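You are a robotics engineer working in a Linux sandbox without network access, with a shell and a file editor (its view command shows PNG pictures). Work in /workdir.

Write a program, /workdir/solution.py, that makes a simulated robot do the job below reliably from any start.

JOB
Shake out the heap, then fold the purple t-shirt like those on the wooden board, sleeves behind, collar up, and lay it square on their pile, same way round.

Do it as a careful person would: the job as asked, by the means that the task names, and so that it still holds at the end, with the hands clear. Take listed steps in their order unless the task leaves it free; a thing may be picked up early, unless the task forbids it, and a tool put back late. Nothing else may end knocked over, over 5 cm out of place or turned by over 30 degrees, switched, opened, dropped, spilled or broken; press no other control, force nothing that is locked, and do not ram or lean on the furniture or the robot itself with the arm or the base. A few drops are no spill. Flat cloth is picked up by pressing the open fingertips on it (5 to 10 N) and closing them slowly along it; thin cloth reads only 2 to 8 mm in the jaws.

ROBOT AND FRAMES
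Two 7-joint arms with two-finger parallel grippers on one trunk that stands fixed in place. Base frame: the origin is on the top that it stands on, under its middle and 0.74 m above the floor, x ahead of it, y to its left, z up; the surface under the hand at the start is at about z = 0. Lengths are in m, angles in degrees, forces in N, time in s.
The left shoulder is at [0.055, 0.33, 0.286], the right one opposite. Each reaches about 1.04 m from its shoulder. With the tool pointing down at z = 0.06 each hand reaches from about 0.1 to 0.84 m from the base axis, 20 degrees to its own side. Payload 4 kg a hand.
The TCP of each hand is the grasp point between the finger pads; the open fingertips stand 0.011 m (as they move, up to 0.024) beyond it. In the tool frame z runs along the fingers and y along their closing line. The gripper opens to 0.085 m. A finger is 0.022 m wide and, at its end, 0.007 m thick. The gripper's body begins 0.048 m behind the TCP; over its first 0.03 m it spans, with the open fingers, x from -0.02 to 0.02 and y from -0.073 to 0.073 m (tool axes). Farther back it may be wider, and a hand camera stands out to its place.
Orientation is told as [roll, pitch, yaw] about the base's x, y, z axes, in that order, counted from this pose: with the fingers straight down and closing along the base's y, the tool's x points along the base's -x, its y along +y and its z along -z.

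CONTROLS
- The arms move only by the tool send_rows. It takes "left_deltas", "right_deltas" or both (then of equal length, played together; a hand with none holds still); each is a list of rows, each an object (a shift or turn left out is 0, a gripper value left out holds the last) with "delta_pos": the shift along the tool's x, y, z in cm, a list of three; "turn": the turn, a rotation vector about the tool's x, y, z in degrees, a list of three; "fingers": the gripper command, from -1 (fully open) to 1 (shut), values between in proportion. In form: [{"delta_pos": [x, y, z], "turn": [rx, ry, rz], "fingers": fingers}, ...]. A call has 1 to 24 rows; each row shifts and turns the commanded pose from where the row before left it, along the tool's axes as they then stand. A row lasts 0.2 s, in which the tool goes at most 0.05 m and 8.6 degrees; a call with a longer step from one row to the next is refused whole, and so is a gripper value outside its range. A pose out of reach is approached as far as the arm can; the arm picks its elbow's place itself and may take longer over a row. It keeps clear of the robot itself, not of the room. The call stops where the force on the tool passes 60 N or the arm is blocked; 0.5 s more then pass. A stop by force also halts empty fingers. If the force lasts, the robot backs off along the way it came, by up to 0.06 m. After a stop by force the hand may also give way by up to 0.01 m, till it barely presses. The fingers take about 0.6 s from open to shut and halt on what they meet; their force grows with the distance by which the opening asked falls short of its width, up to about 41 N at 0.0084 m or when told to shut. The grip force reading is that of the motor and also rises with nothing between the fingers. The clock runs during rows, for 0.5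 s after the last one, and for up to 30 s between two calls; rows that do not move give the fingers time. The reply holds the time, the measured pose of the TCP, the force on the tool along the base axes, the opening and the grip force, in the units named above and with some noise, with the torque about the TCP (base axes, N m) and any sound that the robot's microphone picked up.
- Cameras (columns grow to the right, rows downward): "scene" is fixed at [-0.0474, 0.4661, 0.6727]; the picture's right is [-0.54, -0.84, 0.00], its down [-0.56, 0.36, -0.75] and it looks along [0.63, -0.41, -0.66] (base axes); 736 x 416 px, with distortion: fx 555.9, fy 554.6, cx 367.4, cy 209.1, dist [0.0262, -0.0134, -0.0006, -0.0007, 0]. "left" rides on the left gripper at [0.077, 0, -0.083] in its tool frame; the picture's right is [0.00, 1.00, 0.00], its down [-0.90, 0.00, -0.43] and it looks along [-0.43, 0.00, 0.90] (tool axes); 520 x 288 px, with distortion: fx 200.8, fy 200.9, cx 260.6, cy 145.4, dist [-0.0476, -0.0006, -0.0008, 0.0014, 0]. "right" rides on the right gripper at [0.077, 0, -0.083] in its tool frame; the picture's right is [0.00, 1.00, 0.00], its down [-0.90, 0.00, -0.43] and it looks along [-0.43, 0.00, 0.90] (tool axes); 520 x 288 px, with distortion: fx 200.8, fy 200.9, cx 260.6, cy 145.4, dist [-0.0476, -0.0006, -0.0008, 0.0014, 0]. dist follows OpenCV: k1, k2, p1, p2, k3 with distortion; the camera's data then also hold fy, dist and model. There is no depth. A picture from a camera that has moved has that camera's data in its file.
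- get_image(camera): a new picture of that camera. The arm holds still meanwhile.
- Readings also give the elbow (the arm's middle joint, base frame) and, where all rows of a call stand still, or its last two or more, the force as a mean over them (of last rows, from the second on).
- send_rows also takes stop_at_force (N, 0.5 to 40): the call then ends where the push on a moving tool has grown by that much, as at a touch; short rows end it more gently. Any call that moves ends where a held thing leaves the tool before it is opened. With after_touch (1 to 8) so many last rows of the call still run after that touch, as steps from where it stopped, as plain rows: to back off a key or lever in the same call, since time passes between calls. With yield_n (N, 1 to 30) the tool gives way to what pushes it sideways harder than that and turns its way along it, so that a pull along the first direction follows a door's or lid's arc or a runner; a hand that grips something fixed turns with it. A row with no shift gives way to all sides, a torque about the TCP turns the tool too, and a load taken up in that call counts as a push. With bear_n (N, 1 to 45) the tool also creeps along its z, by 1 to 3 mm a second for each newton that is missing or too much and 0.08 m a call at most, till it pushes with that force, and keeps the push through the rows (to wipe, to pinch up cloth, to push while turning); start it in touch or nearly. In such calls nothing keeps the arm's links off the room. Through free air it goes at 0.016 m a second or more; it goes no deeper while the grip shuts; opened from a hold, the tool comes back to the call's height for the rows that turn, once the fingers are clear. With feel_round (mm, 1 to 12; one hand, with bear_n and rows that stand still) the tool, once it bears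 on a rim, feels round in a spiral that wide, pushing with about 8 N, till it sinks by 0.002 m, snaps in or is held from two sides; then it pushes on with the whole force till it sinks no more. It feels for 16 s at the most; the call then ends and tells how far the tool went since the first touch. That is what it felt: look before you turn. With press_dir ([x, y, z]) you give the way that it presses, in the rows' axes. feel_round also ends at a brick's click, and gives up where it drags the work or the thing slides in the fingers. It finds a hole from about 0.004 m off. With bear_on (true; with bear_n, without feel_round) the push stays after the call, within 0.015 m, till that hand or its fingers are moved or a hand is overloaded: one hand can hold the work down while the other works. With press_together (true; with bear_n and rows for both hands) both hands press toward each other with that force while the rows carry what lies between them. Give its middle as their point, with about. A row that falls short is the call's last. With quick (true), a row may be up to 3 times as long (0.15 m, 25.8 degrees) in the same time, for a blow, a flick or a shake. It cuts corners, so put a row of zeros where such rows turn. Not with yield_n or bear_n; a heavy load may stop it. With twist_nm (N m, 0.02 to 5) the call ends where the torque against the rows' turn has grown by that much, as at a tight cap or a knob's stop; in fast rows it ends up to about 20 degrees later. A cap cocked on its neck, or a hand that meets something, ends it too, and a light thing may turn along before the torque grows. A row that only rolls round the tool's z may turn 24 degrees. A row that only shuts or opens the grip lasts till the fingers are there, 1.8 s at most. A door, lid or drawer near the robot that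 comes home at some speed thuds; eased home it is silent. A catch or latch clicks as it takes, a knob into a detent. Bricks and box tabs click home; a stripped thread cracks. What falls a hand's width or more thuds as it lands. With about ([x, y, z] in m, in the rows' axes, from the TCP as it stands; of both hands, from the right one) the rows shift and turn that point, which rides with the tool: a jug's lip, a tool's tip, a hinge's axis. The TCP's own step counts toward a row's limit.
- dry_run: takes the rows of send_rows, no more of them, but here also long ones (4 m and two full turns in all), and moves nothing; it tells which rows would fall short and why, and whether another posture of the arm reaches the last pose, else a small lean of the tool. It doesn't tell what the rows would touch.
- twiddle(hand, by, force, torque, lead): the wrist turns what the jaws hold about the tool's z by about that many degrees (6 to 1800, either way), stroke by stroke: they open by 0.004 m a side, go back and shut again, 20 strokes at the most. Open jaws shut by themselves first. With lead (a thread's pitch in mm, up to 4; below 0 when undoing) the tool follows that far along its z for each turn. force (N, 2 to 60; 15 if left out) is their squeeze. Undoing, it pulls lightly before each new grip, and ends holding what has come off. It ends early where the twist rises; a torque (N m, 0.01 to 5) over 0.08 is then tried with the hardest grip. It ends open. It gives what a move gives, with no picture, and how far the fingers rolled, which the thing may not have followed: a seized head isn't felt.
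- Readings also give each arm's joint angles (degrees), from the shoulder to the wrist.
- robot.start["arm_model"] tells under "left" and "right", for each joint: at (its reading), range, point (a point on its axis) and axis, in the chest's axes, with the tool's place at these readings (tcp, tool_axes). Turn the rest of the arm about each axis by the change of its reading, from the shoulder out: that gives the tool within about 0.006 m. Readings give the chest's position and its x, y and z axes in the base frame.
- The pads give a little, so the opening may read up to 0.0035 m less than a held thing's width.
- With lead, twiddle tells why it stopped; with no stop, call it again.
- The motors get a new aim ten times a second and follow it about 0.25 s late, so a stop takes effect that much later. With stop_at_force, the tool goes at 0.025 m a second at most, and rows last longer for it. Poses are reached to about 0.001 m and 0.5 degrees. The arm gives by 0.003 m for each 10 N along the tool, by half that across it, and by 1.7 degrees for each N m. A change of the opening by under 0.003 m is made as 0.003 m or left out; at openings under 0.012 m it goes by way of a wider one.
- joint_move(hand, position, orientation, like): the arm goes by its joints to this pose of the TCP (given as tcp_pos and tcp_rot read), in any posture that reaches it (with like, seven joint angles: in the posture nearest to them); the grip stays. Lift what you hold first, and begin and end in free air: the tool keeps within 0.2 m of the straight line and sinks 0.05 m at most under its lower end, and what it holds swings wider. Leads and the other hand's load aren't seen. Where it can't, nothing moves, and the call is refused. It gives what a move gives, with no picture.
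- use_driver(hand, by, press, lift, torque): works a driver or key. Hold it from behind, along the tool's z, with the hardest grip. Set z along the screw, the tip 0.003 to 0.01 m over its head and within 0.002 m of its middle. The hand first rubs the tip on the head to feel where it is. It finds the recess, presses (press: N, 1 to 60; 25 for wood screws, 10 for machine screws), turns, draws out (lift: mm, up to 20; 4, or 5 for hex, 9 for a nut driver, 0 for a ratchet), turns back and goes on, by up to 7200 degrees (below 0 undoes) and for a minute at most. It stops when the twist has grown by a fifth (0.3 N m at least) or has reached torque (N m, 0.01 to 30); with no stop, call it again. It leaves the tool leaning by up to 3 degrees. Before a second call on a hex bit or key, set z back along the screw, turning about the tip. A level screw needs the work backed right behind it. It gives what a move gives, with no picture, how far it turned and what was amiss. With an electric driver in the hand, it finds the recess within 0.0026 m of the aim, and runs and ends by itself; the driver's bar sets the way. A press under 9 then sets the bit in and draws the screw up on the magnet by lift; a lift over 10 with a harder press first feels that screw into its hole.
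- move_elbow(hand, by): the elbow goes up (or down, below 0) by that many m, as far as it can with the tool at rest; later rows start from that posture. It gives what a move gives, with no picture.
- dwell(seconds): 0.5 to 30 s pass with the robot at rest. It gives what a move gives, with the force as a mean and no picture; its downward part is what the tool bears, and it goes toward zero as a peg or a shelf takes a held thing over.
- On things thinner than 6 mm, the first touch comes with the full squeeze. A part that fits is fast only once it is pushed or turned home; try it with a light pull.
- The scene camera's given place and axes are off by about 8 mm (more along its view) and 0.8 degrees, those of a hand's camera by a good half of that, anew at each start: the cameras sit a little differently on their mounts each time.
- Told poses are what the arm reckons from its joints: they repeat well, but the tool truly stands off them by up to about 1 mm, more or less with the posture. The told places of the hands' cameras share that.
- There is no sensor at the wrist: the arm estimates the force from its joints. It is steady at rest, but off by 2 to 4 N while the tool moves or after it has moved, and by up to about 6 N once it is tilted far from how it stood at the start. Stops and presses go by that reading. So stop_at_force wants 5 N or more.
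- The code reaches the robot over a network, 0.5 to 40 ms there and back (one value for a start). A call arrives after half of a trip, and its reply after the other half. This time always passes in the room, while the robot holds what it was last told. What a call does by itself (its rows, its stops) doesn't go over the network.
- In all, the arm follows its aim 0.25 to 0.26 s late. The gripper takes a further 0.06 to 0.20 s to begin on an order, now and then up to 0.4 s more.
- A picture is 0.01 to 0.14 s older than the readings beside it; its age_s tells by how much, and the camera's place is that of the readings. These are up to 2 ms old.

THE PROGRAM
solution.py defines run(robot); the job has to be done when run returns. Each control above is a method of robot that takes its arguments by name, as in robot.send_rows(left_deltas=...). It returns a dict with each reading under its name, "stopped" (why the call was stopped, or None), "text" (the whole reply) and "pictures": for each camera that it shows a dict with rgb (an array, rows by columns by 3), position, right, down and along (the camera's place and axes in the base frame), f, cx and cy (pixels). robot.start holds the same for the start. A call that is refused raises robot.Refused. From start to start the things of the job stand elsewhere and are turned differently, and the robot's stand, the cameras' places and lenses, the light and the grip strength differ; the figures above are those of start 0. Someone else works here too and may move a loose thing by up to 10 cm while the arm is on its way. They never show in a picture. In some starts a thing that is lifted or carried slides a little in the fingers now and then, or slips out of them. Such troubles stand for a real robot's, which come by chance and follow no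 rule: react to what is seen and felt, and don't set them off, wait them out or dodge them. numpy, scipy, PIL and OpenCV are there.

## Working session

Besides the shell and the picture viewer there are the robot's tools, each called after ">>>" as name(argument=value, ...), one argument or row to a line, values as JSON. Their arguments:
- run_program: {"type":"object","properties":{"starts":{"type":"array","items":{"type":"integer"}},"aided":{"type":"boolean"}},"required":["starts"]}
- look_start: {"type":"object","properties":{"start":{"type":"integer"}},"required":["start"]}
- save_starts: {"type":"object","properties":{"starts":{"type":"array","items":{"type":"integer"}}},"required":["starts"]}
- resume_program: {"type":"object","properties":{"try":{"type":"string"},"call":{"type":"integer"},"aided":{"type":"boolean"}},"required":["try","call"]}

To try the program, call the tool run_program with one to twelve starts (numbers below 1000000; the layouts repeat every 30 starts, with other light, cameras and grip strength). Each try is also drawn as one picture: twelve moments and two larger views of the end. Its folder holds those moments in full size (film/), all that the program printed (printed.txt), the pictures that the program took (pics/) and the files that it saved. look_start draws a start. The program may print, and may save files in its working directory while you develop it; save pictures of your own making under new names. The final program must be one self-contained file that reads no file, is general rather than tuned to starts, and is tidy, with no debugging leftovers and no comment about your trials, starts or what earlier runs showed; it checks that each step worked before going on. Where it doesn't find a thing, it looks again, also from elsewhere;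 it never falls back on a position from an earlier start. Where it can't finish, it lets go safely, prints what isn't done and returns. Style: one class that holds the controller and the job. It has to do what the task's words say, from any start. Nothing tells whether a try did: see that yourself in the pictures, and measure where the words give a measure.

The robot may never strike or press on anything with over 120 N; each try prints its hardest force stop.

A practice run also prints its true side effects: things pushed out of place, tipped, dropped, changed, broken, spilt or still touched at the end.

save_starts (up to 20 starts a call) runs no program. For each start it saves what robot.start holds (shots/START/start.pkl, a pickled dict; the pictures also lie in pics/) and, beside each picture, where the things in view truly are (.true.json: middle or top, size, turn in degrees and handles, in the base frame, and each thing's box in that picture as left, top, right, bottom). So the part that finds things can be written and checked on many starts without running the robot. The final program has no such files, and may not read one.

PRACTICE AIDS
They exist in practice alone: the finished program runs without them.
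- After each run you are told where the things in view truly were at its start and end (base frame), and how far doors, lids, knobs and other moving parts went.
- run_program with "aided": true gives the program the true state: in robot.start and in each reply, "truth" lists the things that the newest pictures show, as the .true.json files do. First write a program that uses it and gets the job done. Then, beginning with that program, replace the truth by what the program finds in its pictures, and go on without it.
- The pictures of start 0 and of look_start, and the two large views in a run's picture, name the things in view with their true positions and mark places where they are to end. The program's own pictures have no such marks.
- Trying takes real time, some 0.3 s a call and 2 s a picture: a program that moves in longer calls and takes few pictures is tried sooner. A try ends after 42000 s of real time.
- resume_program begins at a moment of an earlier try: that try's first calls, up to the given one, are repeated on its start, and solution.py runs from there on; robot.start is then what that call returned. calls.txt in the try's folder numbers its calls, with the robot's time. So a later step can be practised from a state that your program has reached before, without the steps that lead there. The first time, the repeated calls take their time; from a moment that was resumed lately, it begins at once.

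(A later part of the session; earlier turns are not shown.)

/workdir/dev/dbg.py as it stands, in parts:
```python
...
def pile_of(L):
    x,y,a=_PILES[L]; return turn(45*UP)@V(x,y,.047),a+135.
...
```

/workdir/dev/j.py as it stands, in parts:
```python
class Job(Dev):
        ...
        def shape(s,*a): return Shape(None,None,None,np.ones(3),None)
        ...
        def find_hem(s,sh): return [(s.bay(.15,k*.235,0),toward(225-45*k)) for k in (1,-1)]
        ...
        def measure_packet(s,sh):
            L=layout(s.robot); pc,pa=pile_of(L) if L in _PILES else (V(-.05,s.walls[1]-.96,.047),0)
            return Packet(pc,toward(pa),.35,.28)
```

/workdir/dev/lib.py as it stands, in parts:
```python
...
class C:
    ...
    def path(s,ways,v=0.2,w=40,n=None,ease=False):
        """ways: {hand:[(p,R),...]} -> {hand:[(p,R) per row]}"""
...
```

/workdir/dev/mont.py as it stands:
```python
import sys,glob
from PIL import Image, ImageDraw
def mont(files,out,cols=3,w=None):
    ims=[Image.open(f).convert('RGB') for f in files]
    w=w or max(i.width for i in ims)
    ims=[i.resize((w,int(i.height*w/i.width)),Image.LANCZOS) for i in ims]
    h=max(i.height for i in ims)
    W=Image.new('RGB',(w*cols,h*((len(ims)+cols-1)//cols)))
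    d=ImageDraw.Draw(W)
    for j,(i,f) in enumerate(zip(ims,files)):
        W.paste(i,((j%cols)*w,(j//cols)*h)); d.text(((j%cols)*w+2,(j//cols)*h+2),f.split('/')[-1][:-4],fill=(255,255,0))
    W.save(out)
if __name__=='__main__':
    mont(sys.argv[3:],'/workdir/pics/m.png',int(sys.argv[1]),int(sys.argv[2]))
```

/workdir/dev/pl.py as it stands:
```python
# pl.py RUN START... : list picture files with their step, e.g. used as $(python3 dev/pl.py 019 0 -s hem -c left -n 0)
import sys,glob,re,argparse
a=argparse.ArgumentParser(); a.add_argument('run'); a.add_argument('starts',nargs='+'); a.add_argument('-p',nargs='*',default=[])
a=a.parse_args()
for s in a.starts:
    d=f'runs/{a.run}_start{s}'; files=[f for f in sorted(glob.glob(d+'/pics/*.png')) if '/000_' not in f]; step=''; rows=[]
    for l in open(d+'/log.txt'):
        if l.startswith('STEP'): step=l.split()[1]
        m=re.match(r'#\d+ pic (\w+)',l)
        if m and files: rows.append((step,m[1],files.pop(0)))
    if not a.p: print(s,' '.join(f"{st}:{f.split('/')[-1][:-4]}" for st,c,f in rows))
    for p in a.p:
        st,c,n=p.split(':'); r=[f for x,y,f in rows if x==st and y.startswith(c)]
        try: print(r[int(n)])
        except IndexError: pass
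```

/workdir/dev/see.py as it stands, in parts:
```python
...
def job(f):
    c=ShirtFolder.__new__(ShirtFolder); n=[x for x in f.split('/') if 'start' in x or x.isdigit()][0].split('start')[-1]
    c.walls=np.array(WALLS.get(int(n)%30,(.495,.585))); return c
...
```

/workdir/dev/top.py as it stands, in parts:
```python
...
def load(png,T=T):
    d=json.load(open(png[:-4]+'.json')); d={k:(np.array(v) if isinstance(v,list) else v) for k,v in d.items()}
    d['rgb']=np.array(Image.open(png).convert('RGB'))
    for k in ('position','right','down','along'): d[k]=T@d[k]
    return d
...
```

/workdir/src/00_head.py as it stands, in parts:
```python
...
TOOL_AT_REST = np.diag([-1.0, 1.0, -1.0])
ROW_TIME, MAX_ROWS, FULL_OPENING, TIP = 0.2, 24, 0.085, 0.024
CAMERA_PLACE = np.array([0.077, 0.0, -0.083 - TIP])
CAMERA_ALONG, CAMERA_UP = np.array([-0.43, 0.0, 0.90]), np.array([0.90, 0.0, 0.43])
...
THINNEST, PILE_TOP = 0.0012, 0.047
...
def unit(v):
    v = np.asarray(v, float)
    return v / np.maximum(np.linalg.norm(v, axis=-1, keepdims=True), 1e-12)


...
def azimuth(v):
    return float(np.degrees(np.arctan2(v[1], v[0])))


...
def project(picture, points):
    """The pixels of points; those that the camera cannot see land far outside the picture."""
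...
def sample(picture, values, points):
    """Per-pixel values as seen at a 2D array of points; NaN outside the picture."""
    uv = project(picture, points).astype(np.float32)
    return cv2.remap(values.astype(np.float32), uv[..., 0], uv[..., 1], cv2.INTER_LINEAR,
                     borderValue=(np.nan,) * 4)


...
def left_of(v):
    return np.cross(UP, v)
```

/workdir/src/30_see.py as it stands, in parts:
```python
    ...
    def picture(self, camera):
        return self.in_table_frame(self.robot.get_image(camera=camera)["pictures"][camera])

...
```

View /workdir/pics/m.png

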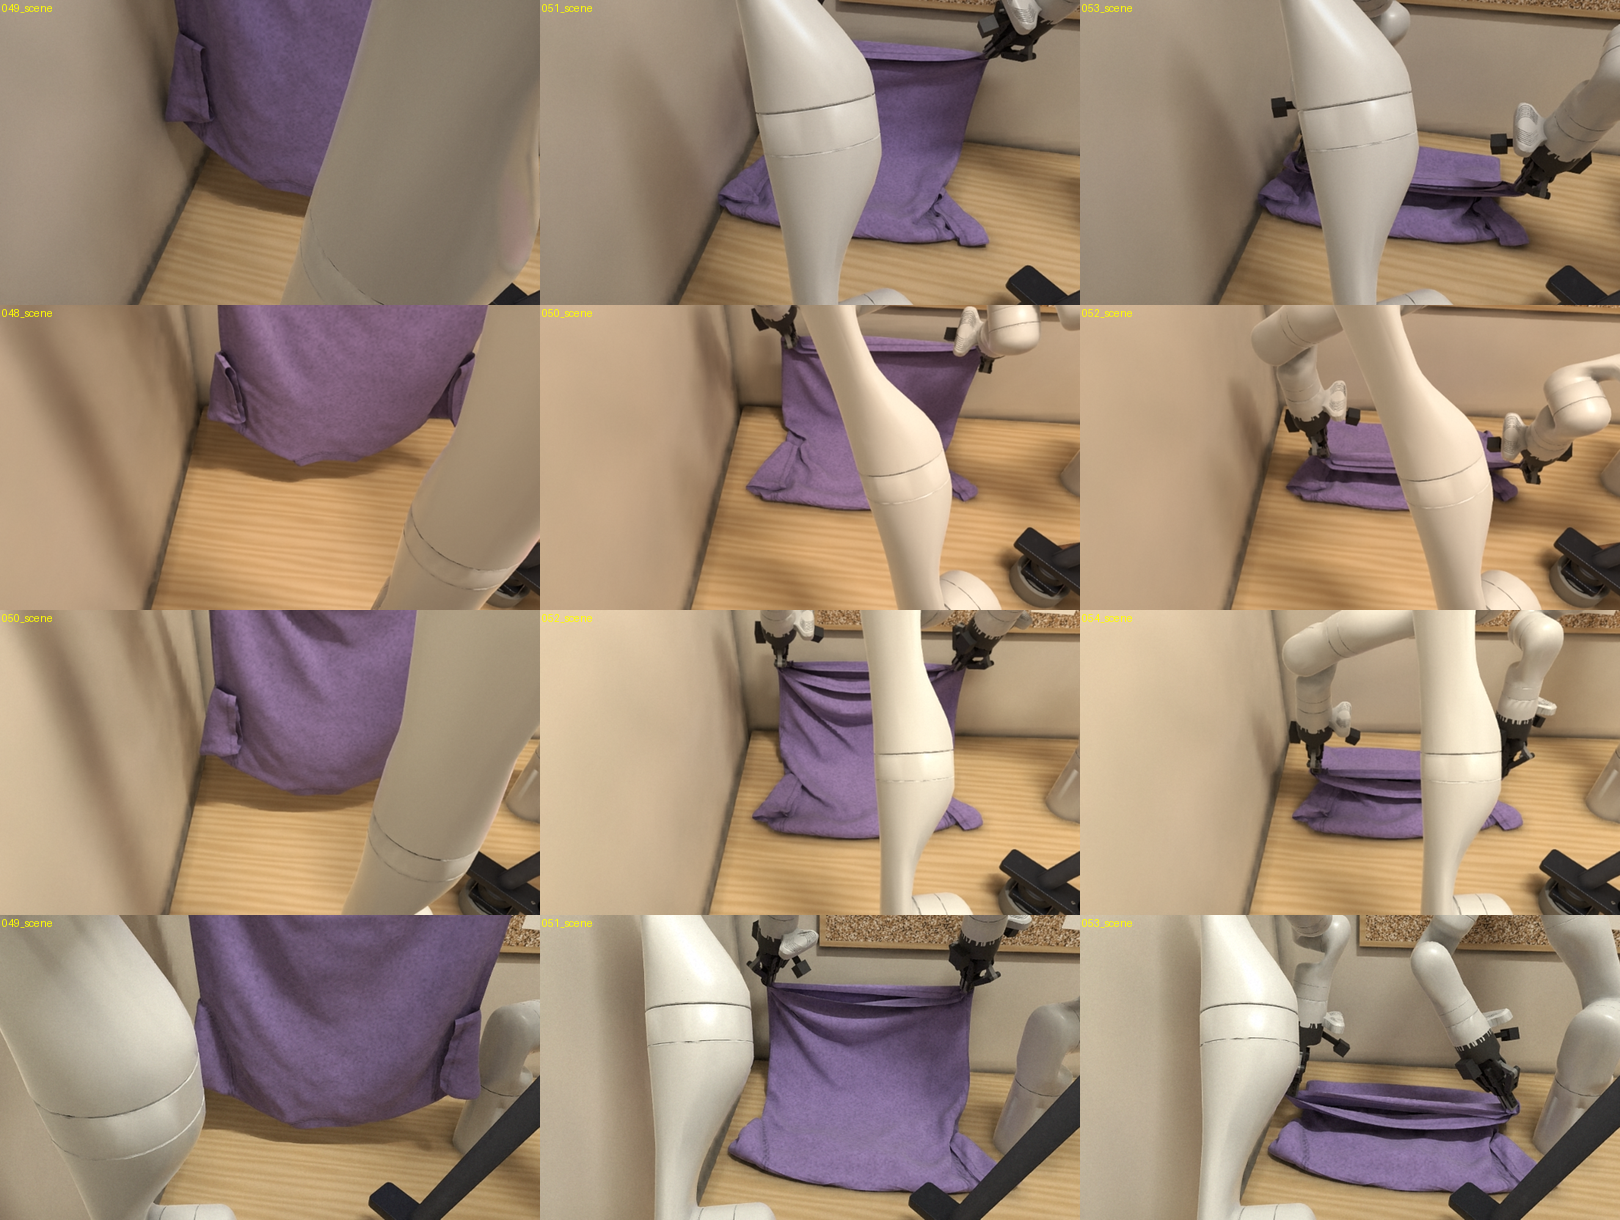

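```bash
cd /workdir && awk '/^STEP turn/{f=1} f' runs/019_start2/log.txt | grep -v 'pic left\|pic right' | sed 's/rt[0-9]* send//' | cut -c1-200; K="x=(.05,.56),y=(-.22,.45),res=.0013" C=4 python3 dev/top.py $(python3 dev/pl.py 019 2 -p turn:l:0 turn:r:0 turn:l:1 turn:r:2)
```

```text
STEP turn
  plan flaw 0.21 cost 18 tries 1 in 0.3s 
#46 t96.7  l[0.123 0.295 0.441] q[29, -20, 0, 105, -13, 68, 24] Fz0.2 w0.0852 r[0.274 0.055 0.442] q[46, -32, -1, 111, 2, 70, -17] Fz1.3 w0.0852  
#49 pic scene own [[0.206, 0.369, 0.05], [0.231, -0.064, 0.015], [0.143, -0.126, 0.007], [0.228, 0.378, 0.008]] neck [0.222 0.13  0.002] open 0.45
END [0.45  0.122 0.   ] -179.16052222381904 0.49613669758559437
TAKE {'left': ([0.435, 0.354, 0.0], -89), 'right': ([0.442, -0.11, 0.0], -89)}
  plan flaw 0.58 cost 249 tries 1 in 1.1s 
#50 t102.2  l[0.434 0.351 0.043] q[37, 58, -8, 62, 13, 60, 87] Fz-0.1 w0.0504 r[ 0.442 -0.095  0.039] q[-129, -58, -122, 128, -27, 46, -106] Fz-1.1 w0.0504  
#51 t104.5  l[0.435 0.352 0.029] q[37, 60, -8, 62, 13, 59, 87] Fz7.8 w0.0063 r[ 0.439 -0.097  0.027] q[-130, -60, -124, 128, -28, 45, -107] Fz20.5 w0.0  
#52 t106.9  l[0.436 0.352 0.029] q[37, 60, -8, 62, 13, 59, 87] Fz7.0 w0.0255 r[ 0.44  -0.096  0.027] q[-131, -60, -124, 128, -29, 45, -106] Fz21.7 w0.0261  
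#53 t108.1  l[0.435 0.352 0.094] q[37, 55, -9, 60, 13, 66, 88] Fz-0.6 w0.0252 r[ 0.442 -0.095  0.09 ] q[-125, -52, -114, 128, -20, 52, -108] Fz-1.4 w0.0249  
Trying again: a pinch caught no cloth
  plan flaw 0.31 cost 38 tries 1 in 0.3s 
#54 t112.6  l[0.125 0.296 0.442] q[36, -20, 4, 104, -11, 68, 23] Fz0.5 w0.0852 r[0.275 0.058 0.443] q[24, -32, -8, 109, -10, 72, -1] Fz1.2 w0.0852  
#57 pic scene own [[0.221, 0.37, 0.049], [0.243, -0.065, 0.015], [0.145, -0.124, 0.009], [0.238, 0.381, 0.007]] neck [0.225 0.132 0.002] open 0.46
END [0.461 0.122 0.   ] -179.7648224749636 0.4959683858995073
TAKE {'left': ([0.448, 0.354, 0.0], -90), 'right': ([0.45, -0.11, 0.0], -90)}
  plan flaw 0.49 cost 188 tries 1 in 1.0s 
#58 t116.8  l[0.448 0.349 0.042] q[45, 59, 5, 61, 6, 59, 91] Fz0.3 w0.0504 r[ 0.449 -0.094  0.038] q[16, 45, -1, 128, 29, 48, 5] Fz-1.1 w0.0504  
#59 t119.2  l[0.449 0.351 0.029] q[45, 60, 5, 60, 6, 59, 91] Fz8.4 w0.006 r[ 0.452 -0.094  0.027] q[16, 47, 0, 127, 30, 46, 4] Fz20.4 w0.0  
#60 t122.1  l[0.45  0.35  0.029] q[45, 60, 5, 60, 6, 59, 91] Fz6.5 w0.0255 r[ 0.448 -0.095  0.026] q[16, 47, -1, 127, 29, 46, 4] Fz15.7 w0.0273  
#61 t123.2  l[0.447 0.35  0.094] q[44, 56, 4, 58, 7, 66, 92] Fz-0.1 w0.0255 r[ 0.449 -0.094  0.089] q[14, 36, -3, 127, 26, 56, 9] Fz-2.3 w0.0249  
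Trying again: a pinch caught no cloth
  plan flaw 0.08 cost 12 tries 1 in 0.3s 
#62 t126.1  l[0.124 0.297 0.441] q[40, -20, 7, 105, -10, 68, 26] Fz-0.1 w0.0852 r[0.286 0.056 0.443] q[18, -31, -2, 110, -18, 75, 28] Fz1.4 w0.0852  
#65 pic scene own [[0.237, 0.37, 0.048], [0.261, -0.067, 0.015], [0.151, -0.122, 0.016], [0.249, 0.382, 0.007]] neck [0.225 0.132 0.002] open 0.47
END [0.477 0.121 0.   ] -179.74819439906878 0.49765776893858804
TAKE {'left': ([0.464, 0.354, 0.0], -90), 'right': ([0.466, -0.111, 0.0], -90)}
  plan flaw 0.92 cost 334 tries 5 in 4.0s knot 11/42 Lrwall12:3.9 Rrwall11:3.1 RR2:2.3 LR2:2.1
  mended 0.92
#66 t133.9  l[0.462 0.347 0.042] q[47, 60, 5, 60, 11, 58, 92] Fz-0.3 w0.0504 r[ 0.462 -0.096  0.038] q[16, 45, -3, 129, 36, 48, 2] Fz-0.6 w0.0504  
#67 t136.3  l[0.464 0.349 0.03 ] q[47, 62, 5, 58, 11, 59, 92] Fz10.2 w0.0069 r[ 0.461 -0.099  0.027] q[16, 48, -3, 128, 37, 47, 1] Fz21.4 w0.0  
#68 t139.0  l[0.464 0.348 0.03 ] q[47, 62, 5, 58, 12, 59, 92] Fz8.8 w0.0255 r[ 0.462 -0.098  0.027] q[16, 48, -3, 128, 36, 47, 2] Fz21.8 w0.0261  
#69 t140.3  l[0.462 0.348 0.093] q[47, 57, 4, 56, 12, 66, 93] Fz0.2 w0.0252 r[ 0.463 -0.096  0.089] q[14, 37, -6, 128, 32, 56, 8] Fz-0.5 w0.0249  
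  File "solution.py", line 902, in turn_face_up
    self.take(spots, self.along_lane(span + 0.003, [
    ~~~~~~~~~^^^^^^^^^^^^^^^^^^^^^^^^^^^^^^^^^^^^^^^
        (wall - 0.17, 0.2, 0.01), (wall - 0.19, 0.46, 0.01), (wall - 0.04, 0.39, 0.005),
        ^^^^^^^^^^^^^^^^^^^^^^^^^^^^^^^^^^^^^^^^^^^^^^^^^^^^^^^^^^^^^^^^^^^^^^^^^^^^^^^^
        (wall - 0.09, 0.32, 0.003), (wall - 0.33, 0.08, 0.003), (wall - 0.4, 0.02, 0.003)]), spin=5)
        ^^^^^^^^^^^^^^^^^^^^^^^^^^^^^^^^^^^^^^^^^^^^^^^^^^^^^^^^^^^^^^^^^^^^^^^^^^^^^^^^^^^^^^^^^^^^
  File "solution.py", line 1055, in take
    print('TAKE',{h:(p.round(3).tolist(),round(r)) for h,(p,r) in spots.items()}); super().take(spots,*a,**k)
                                                                                   ~~~~~~~~~~~~^^^^^^^^^^^^^^
  File "solution.py", line 807, in take
    raise Miss("a pinch caught no cloth")
<run_path>.Miss: a pinch caught no cloth
```

View /workdir/pics/t.png

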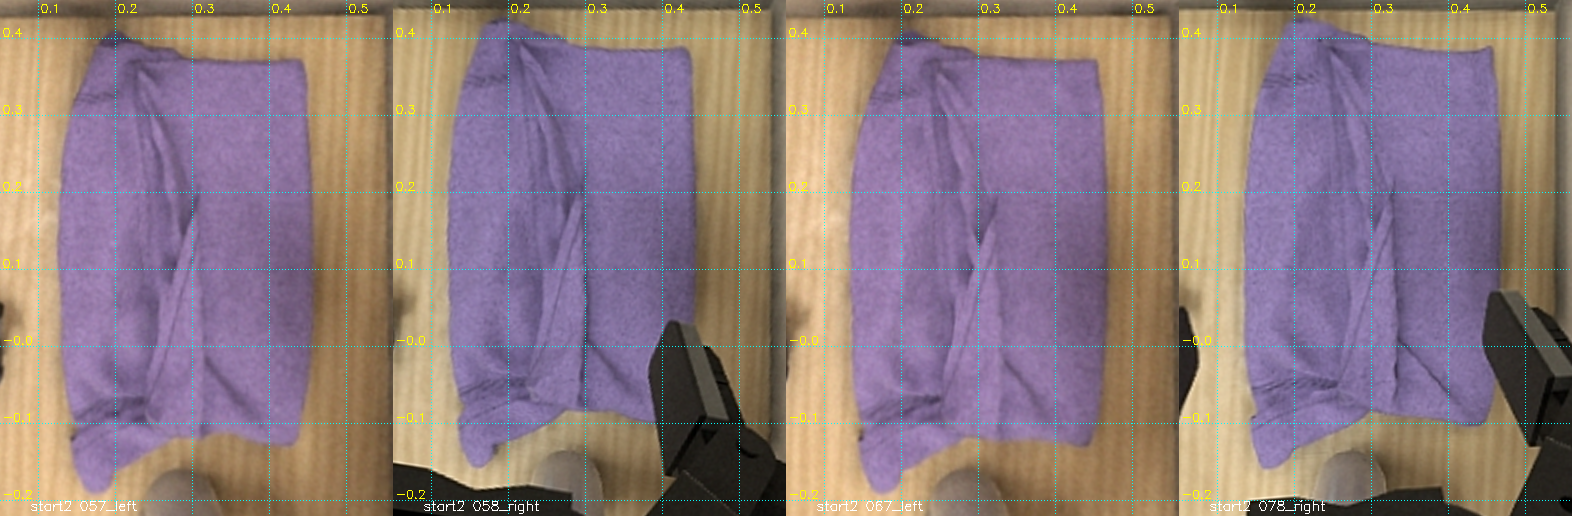

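```bash
cd /workdir
python3 dev/mont.py 4 400 $(for s in 0 1 2 3 5 8 9 10; do echo shots/$s/pics/000_left.png; done) ; cat > /tmp/a.py <<'E'
import sys; sys.path.insert(0,'/workdir/dev')
from top import *
for cam in ('left','right'):
  R=[]
  for s in range(20):
    p=load(f'/workdir/shots/{s}/pics/000_{cam}.png'); m=(cv2.GaussianBlur(p['rgb'],(0,0),.8).max(2)<60)
    lab,n=ndimage.label(m); r=[]
    for side in (slice(100,260),slice(260,420)):
        ids=np.bincount(lab[-1,side])[1:]; k=ids.argmax()+1; v,u=np.nonzero(lab==k); ok=(u>=side.start)&(u<side.stop); u,v=u[ok],v[ok]; t=v<=v.min()+2
        r+=[u[t].mean()-p['cx'],v.min()-p['cy']]
    R.append(r+[p['f']])
  R=np.array(R); print(cam); print(np.c_[(R[:,0]+R[:,2])/2,(R[:,1]+R[:,3])/2,(R[:,2]-R[:,0])/R[:,4]*200,R[:,4]].round(1).T)
E
python3 /tmp/a.py
```

```text
left
[[ -0.4   4.3   8.5  -3.2  10.5   1.7   2.1  13.7  -2.3  -1.9   0.8   1.2
   -4.5   6.6   3.    2.7   2.7  -3.5   1.   -6.9]
 [ 33.1  42.1  40.6  36.1  32.1  39.1  37.6  82.6  36.6  31.1  40.6  36.1
   42.6  40.1  43.6  31.6  44.6  41.1  35.1  45.6]
 [157.4 151.4 163.9 146.  166.9 151.5 168.4 114.3 157.4 154.6 162.6 147.5
  163.3 175.2 159.6 152.3 159.6 149.7 149.3 168.6]
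 [200.8 200.8 200.8 200.8 200.8 200.8 200.8 200.8 200.8 200.8 200.8 200.8
  200.8 200.8 200.8 200.8 200.8 200.8 200.8 200.8]]
right
[[ 5.200e+00  8.100e+00 -4.800e+00 -4.100e+00 -4.300e+00  5.000e-01
  -4.800e+00  1.430e+01  1.690e+01 -3.000e+00 -2.000e-01 -1.100e+00
   5.600e+00  1.800e+00 -6.100e+00  2.800e+00 -5.100e+00  1.160e+01
   1.630e+01 -6.500e+00]
 [ 4.910e+01  4.360e+01  1.216e+02  4.210e+01  3.860e+01  3.560e+01
   4.260e+01  4.060e+01  8.110e+01  2.960e+01  3.710e+01  3.860e+01
   3.710e+01  3.960e+01  4.360e+01  3.760e+01  3.360e+01  4.110e+01
   7.860e+01  4.910e+01]
 [ 1.672e+02  1.628e+02  6.480e+01  1.498e+02  1.503e+02  1.419e+02
   1.498e+02  1.576e+02  1.073e+02  1.543e+02  1.591e+02  1.567e+02
   1.538e+02  1.571e+02  1.562e+02  1.553e+02  1.566e+02  1.583e+02
   1.073e+02  1.554e+02]
 [ 2.008e+02  2.008e+02  2.008e+02  2.008e+02  2.008e+02  2.008e+02
   2.008e+02  2.008e+02  2.008e+02  2.008e+02  2.008e+02  2.008e+02
   2.008e+02  2.008e+02  2.008e+02  2.008e+02  2.008e+02  2.008e+02
   2.008e+02  2.008e+02]]
```

View /workdir/pics/m.png

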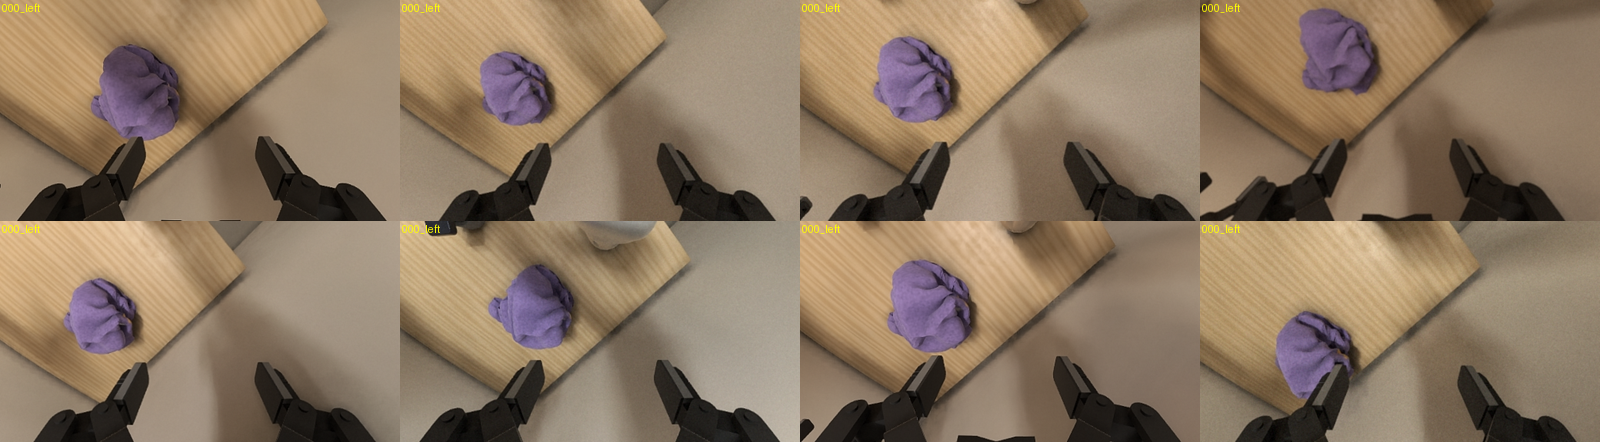

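```bash
cd /workdir && cat > /tmp/a.py <<'E'
import sys; sys.path.insert(0,'/workdir/dev')
from top import *
import pickle
ims=[]
for s,cam in ((0,'left'),(5,'right'),(4,'left'),(15,'right')):
    p=load(f'/workdir/shots/{s}/pics/000_{cam}.png')
    q=dict(p,position=CAMERA_PLACE,right=Y,down=-unit(CAMERA_UP),along=unit(CAMERA_ALONG))
    im=np.clip(255*(p['rgb']/255.)**.6,0,255).astype(np.uint8); k=5
    im=cv2.resize(im,None,fx=k,fy=k,interpolation=cv2.INTER_CUBIC)
    for sg in (1,-1):
        for x in (-.011,.011):
            for y in (.0425,.0495):
                a,b=((project(q,[[x,sg*y,-.013],[x,sg*y,-.05]])+.5)*k).astype(int)
                cv2.line(im,tuple(a),tuple(b),(255,255,0))
    ims.append(im[165*k:,110*k:410*k])
Image.fromarray(np.vstack(ims[:2])).save('/workdir/pics/m.png')
st=pickle.load(open('/workdir/shots/0/start.pkl','rb')); p=st['pictures']['left']; print({k:v for k,v in p.items() if k!='rgb'},st['left_tcp_pos'],st['left_tcp_rot'])
E
python3 /tmp/a.py
```

```text
{'position': array([0.2333, 0.3397, 0.3822]), 'right': array([-0.0012,  1.    ,  0.001 ]), 'down': array([9.019e-01, 6.000e-04, 4.318e-01]), 'along': array([ 0.4318,  0.0014, -0.9019]), 'f': 200.8, 'cx': 260.6, 'cy': 145.4, 'fy': 200.9, 'dist': array([-0.0476, -0.0006, -0.0008,  0.0014,  0.    ]), 'model': 'radial', 'age_s': 0.039} [0.311, 0.3388, 0.2989] [0.0, 0.0, 0.0]
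```

View /workdir/pics/m.png

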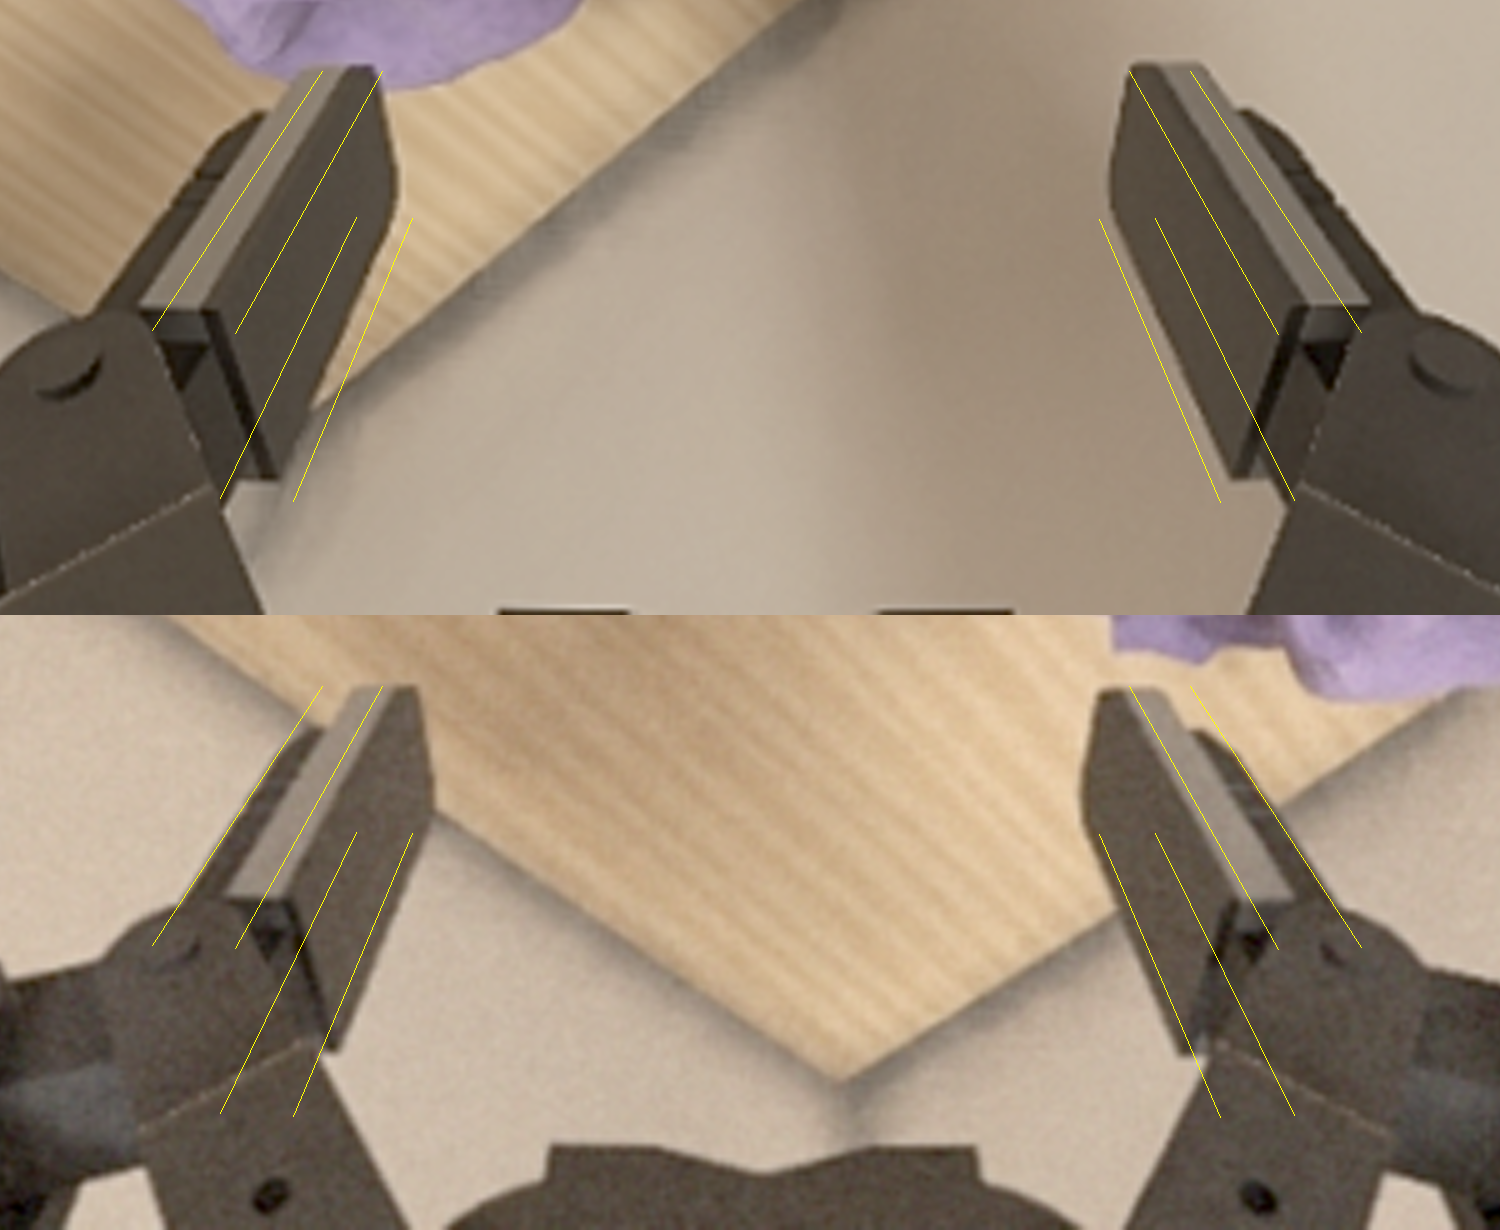

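```bash
cd /workdir && cat > /tmp/cal.py <<'E'
import sys; sys.path.insert(0,'/workdir/dev')
from top import *
import pickle
def mount_error(picture,p,R,tipz=-.013):
    shade=np.log(cv2.GaussianBlur(picture['rgb'].max(2).astype(np.float32),(0,0),1)+10)
    def rim(grow):
        half,end=.011+grow,tipz+grow
        pts=[(x,z) for x in (-half,half) for z in np.linspace(-.046,-.017,8)]+[(x,end) for x in np.linspace(-.006,.006,8)]
        pts=[(x,side*.0425,z) for x,z in pts for side in (1,-1)]+[(.011,side*y,tipz+grow) for y in np.linspace(.0435,.048,4) for side in (1,-1)]
        return p+np.array(pts)@R.T
    axes=np.array([picture[k] for k in ('right','down','along')]); off=np.zeros(3)
    for step,n in ((.002,9),(.0004,5)):
        sh=off+step*np.mgrid[-n:n+1,-n:n+1,-n:n+1].reshape(3,-1).T
        o,i=(sample(picture,shade,rim(g)-(sh@axes)[:,None]) for g in (.0012,-.0012))
        sc=np.nansum(np.clip(o-i,-.3,.3),1); off=sh[sc.argmax()]
    return off,sc.max()
def cal(f,cam):
    st=pickle.load(open(f,'rb')); p=st['pictures'][cam]
    R=Rotation.from_euler('xyz',st[cam+'_tcp_rot'],degrees=True).as_matrix()@TOOL_AT_REST
    return mount_error(p,np.array(st[cam+'_tcp_pos'])+TIP*R[:,2],R)
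if __name__=='__main__':
    np.set_printoptions(precision=1,suppress=True,linewidth=200)
    import time; t=time.time()
    A=np.array([[np.r_[(r:=cal(f'/workdir/shots/{s}/start.pkl',c))[0]*1000,r[1]] for c in ('left','right')] for s in range(20)])
    print(A.reshape(20,8).T); print(A.reshape(40,4).mean(0),A.reshape(40,4).std(0),time.time()-t); np.save('/tmp/cal.npy',A)
E
python3 /tmp/cal.py
```

```text
[[-0.8 -3.6 -5.2  0.8 -6.  -2.  -2.4  2.8  0.4  0.  -3.6 -1.6  1.6 -4.4 -2.4 -2.  -2.4  1.2 -1.2  2.8]
 [ 4.4 -1.2  0.   1.6  4.4  0.4  2.8  4.   2.   4.  -1.2  1.6 -0.4  1.6 -1.6  4.4 -2.  -0.8  2.  -0.8]
 [ 3.2  0.   9.2 -4.8  8.4 -0.4 11.2  0.4  3.6  2.8  2.4 -3.6  8.4 15.6  6.   0.8  6.  -2.4 -1.2 12.4]
 [14.4 14.5 14.8 14.3 15.  14.5 14.6 14.6 14.3 14.9 15.1 14.5 14.5 15.3 14.6 14.4 14.7 14.4 14.3 14.4]
 [-3.2 -4.4  1.2  1.6  2.  -0.8  2.4 -8.   2.   1.2  0.   0.8 -3.2 -1.2  3.2 -1.6  2.8 -6.8  2.   3.2]
 [-3.2 -1.2  5.2 -4.  -1.6 -1.6 -3.2 -0.8  1.6  4.   0.8 -1.2  0.8 -1.6 -4.  -1.2  2.4 -2.8  1.6 -6.8]
 [11.2  8.  -0.8  0.   1.2 -7.6  0.   5.6 -1.6  2.8  7.6  4.4  1.6  5.6  5.2  4.4  4.8  6.4 -3.6  4.8]
 [15.3 14.7 14.5 14.8 14.9 14.6 13.9 14.5 14.4 14.4 14.5 14.9 14.4 14.8 15.3 14.7 14.4 14.9 14.7 14.9]]
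[-0.9  0.2  3.5 14.6] [2.9 2.7 4.9 0.3] 2.5358681678771973
```

```bash
cd /workdir && sed -i 's/side\*.0425/side*.0436/; s/np.linspace(.0435,.048,4)/np.linspace(.0445,.049,4)/' /tmp/cal.py && python3 /tmp/cal.py | tail -1 && cat > /tmp/b.py <<'E'
import sys; sys.path.insert(0,'/workdir/dev')
from see import *
import subprocess
from scipy.spatial import cKDTree
A=np.load('/tmp/cal.npy')/1000; np.set_printoptions(precision=1,suppress=True,linewidth=200)
exec(open('/workdir/dev/dbg.py').read().split('_PILES=')[1].split('def why')[0].join(['V=lambda *a:np.array(a,float)\n_PILES=','']))
def fix(p,s,i,k): return dict(p,position=p['position']+k*A[s,i,:3]@np.array([p[a] for a in ('right','down','along')]))
for s in (0,1,2,5,8,9,10):
    fs=subprocess.getoutput(f'python3 dev/pl.py 019 {s} -p hem:l:0 hem:r:0').split(); c=job(fs[0]); out=[]
    for k in (0,1):
        a,b=[c.shape(fix(load(f),s,i,k)) for i,f in enumerate(fs)]
        ha,hb=c.find_hem(a),c.find_hem(b); t=cKDTree(a.line[a.plain]); d=t.query(b.line[b.plain])[0]
        out.append(np.percentile(d,[50,80])*1000)
    print(s,out)
for run,ss in (('019',(0,1,5)),('018',(0,1,3,5,8,9)),('014',(0,1,3,5,6,8,9))):
  for s in ss:
    for f in sorted(glob.glob(f'/workdir/runs/{run}_start{s}/pics/*right.png')):
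        c=job(f); p=load(f)
        if p['position'][1]>-.1 or p['position'][2]<.4: continue
        o=[]
        for k in (0,1):
            sh=c.shape(fix(p,s,1,k),pink,PILE_TOP,(-.45,-.95),(.35,-.03))
            if sh is None or sh.plain.mean()<.9: break
            P=c.measure_packet(sh); pc,pa=pile_of(s); d=P.middle-pc
            o.append(np.r_[d@P.up*1000,d@left_of(P.up)*1000,azimuth(P.up)-pa,P.length*1000,P.width*1000])
        if o: print(run,s,*o); break
E
python3 /tmp/b.py
```

```text
[-0.9 -0.3  0.5 14.6] [3.  2.7 5.1 0.3] 2.6883063316345215
0 [array([1.8, 3.2]), array([1.8, 3.5])]
1 [array([3.1, 8. ]), array([2.9, 4.3])]
2 [array([ 7.3, 19.3]), array([ 2.8, 12.8])]
5 [array([ 8.6, 11.6]), array([7.6, 9.8])]
8 [array([2.6, 8.3]), array([3.8, 7.8])]
9 [array([ 6.7, 14.3]), array([ 5.3, 11. ])]
10 [array([2.7, 4.8]), array([6.7, 8.4])]
019 0 [  4.8   5.3   0.2 356.8 283.4] [  2.1   2.    0.2 349.8 277.5]
019 1 [  2.1  -0.7   0.8 354.8 281.8] [  0.6  -4.9   0.2 351.9 278. ]
019 5 [  0.3   1.9  -0.7 340.7 271.2] [ -0.5   0.2  -1.  348.2 277.3]
014 0 [ -0.1   9.2   0.2 355.7 281.8] [ -0.2   5.    0.2 349.3 277. ]
014 1 [ -1.2   0.4   1.2 356.2 282.8] [  0.4  -5.2   1.  351.6 280. ]
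014 5 [  0.7   1.6  -0.  342.7 272.1] [  0.   -0.8   0.2 349.4 277.4]
014 6 [ -0.1  -8.7   1.2 346.  275.2] [ -4.7  -8.    1.  348.1 276.8]
014 8 [ -2.5  -4.3   1.  349.3 278.6] [ -4.1  -3.1   1.  352.5 281.8]
014 9 [  0.4  -9.   -0.2 351.1 278. ] [  1.3  -5.8  -0.  351.  278.6]
```

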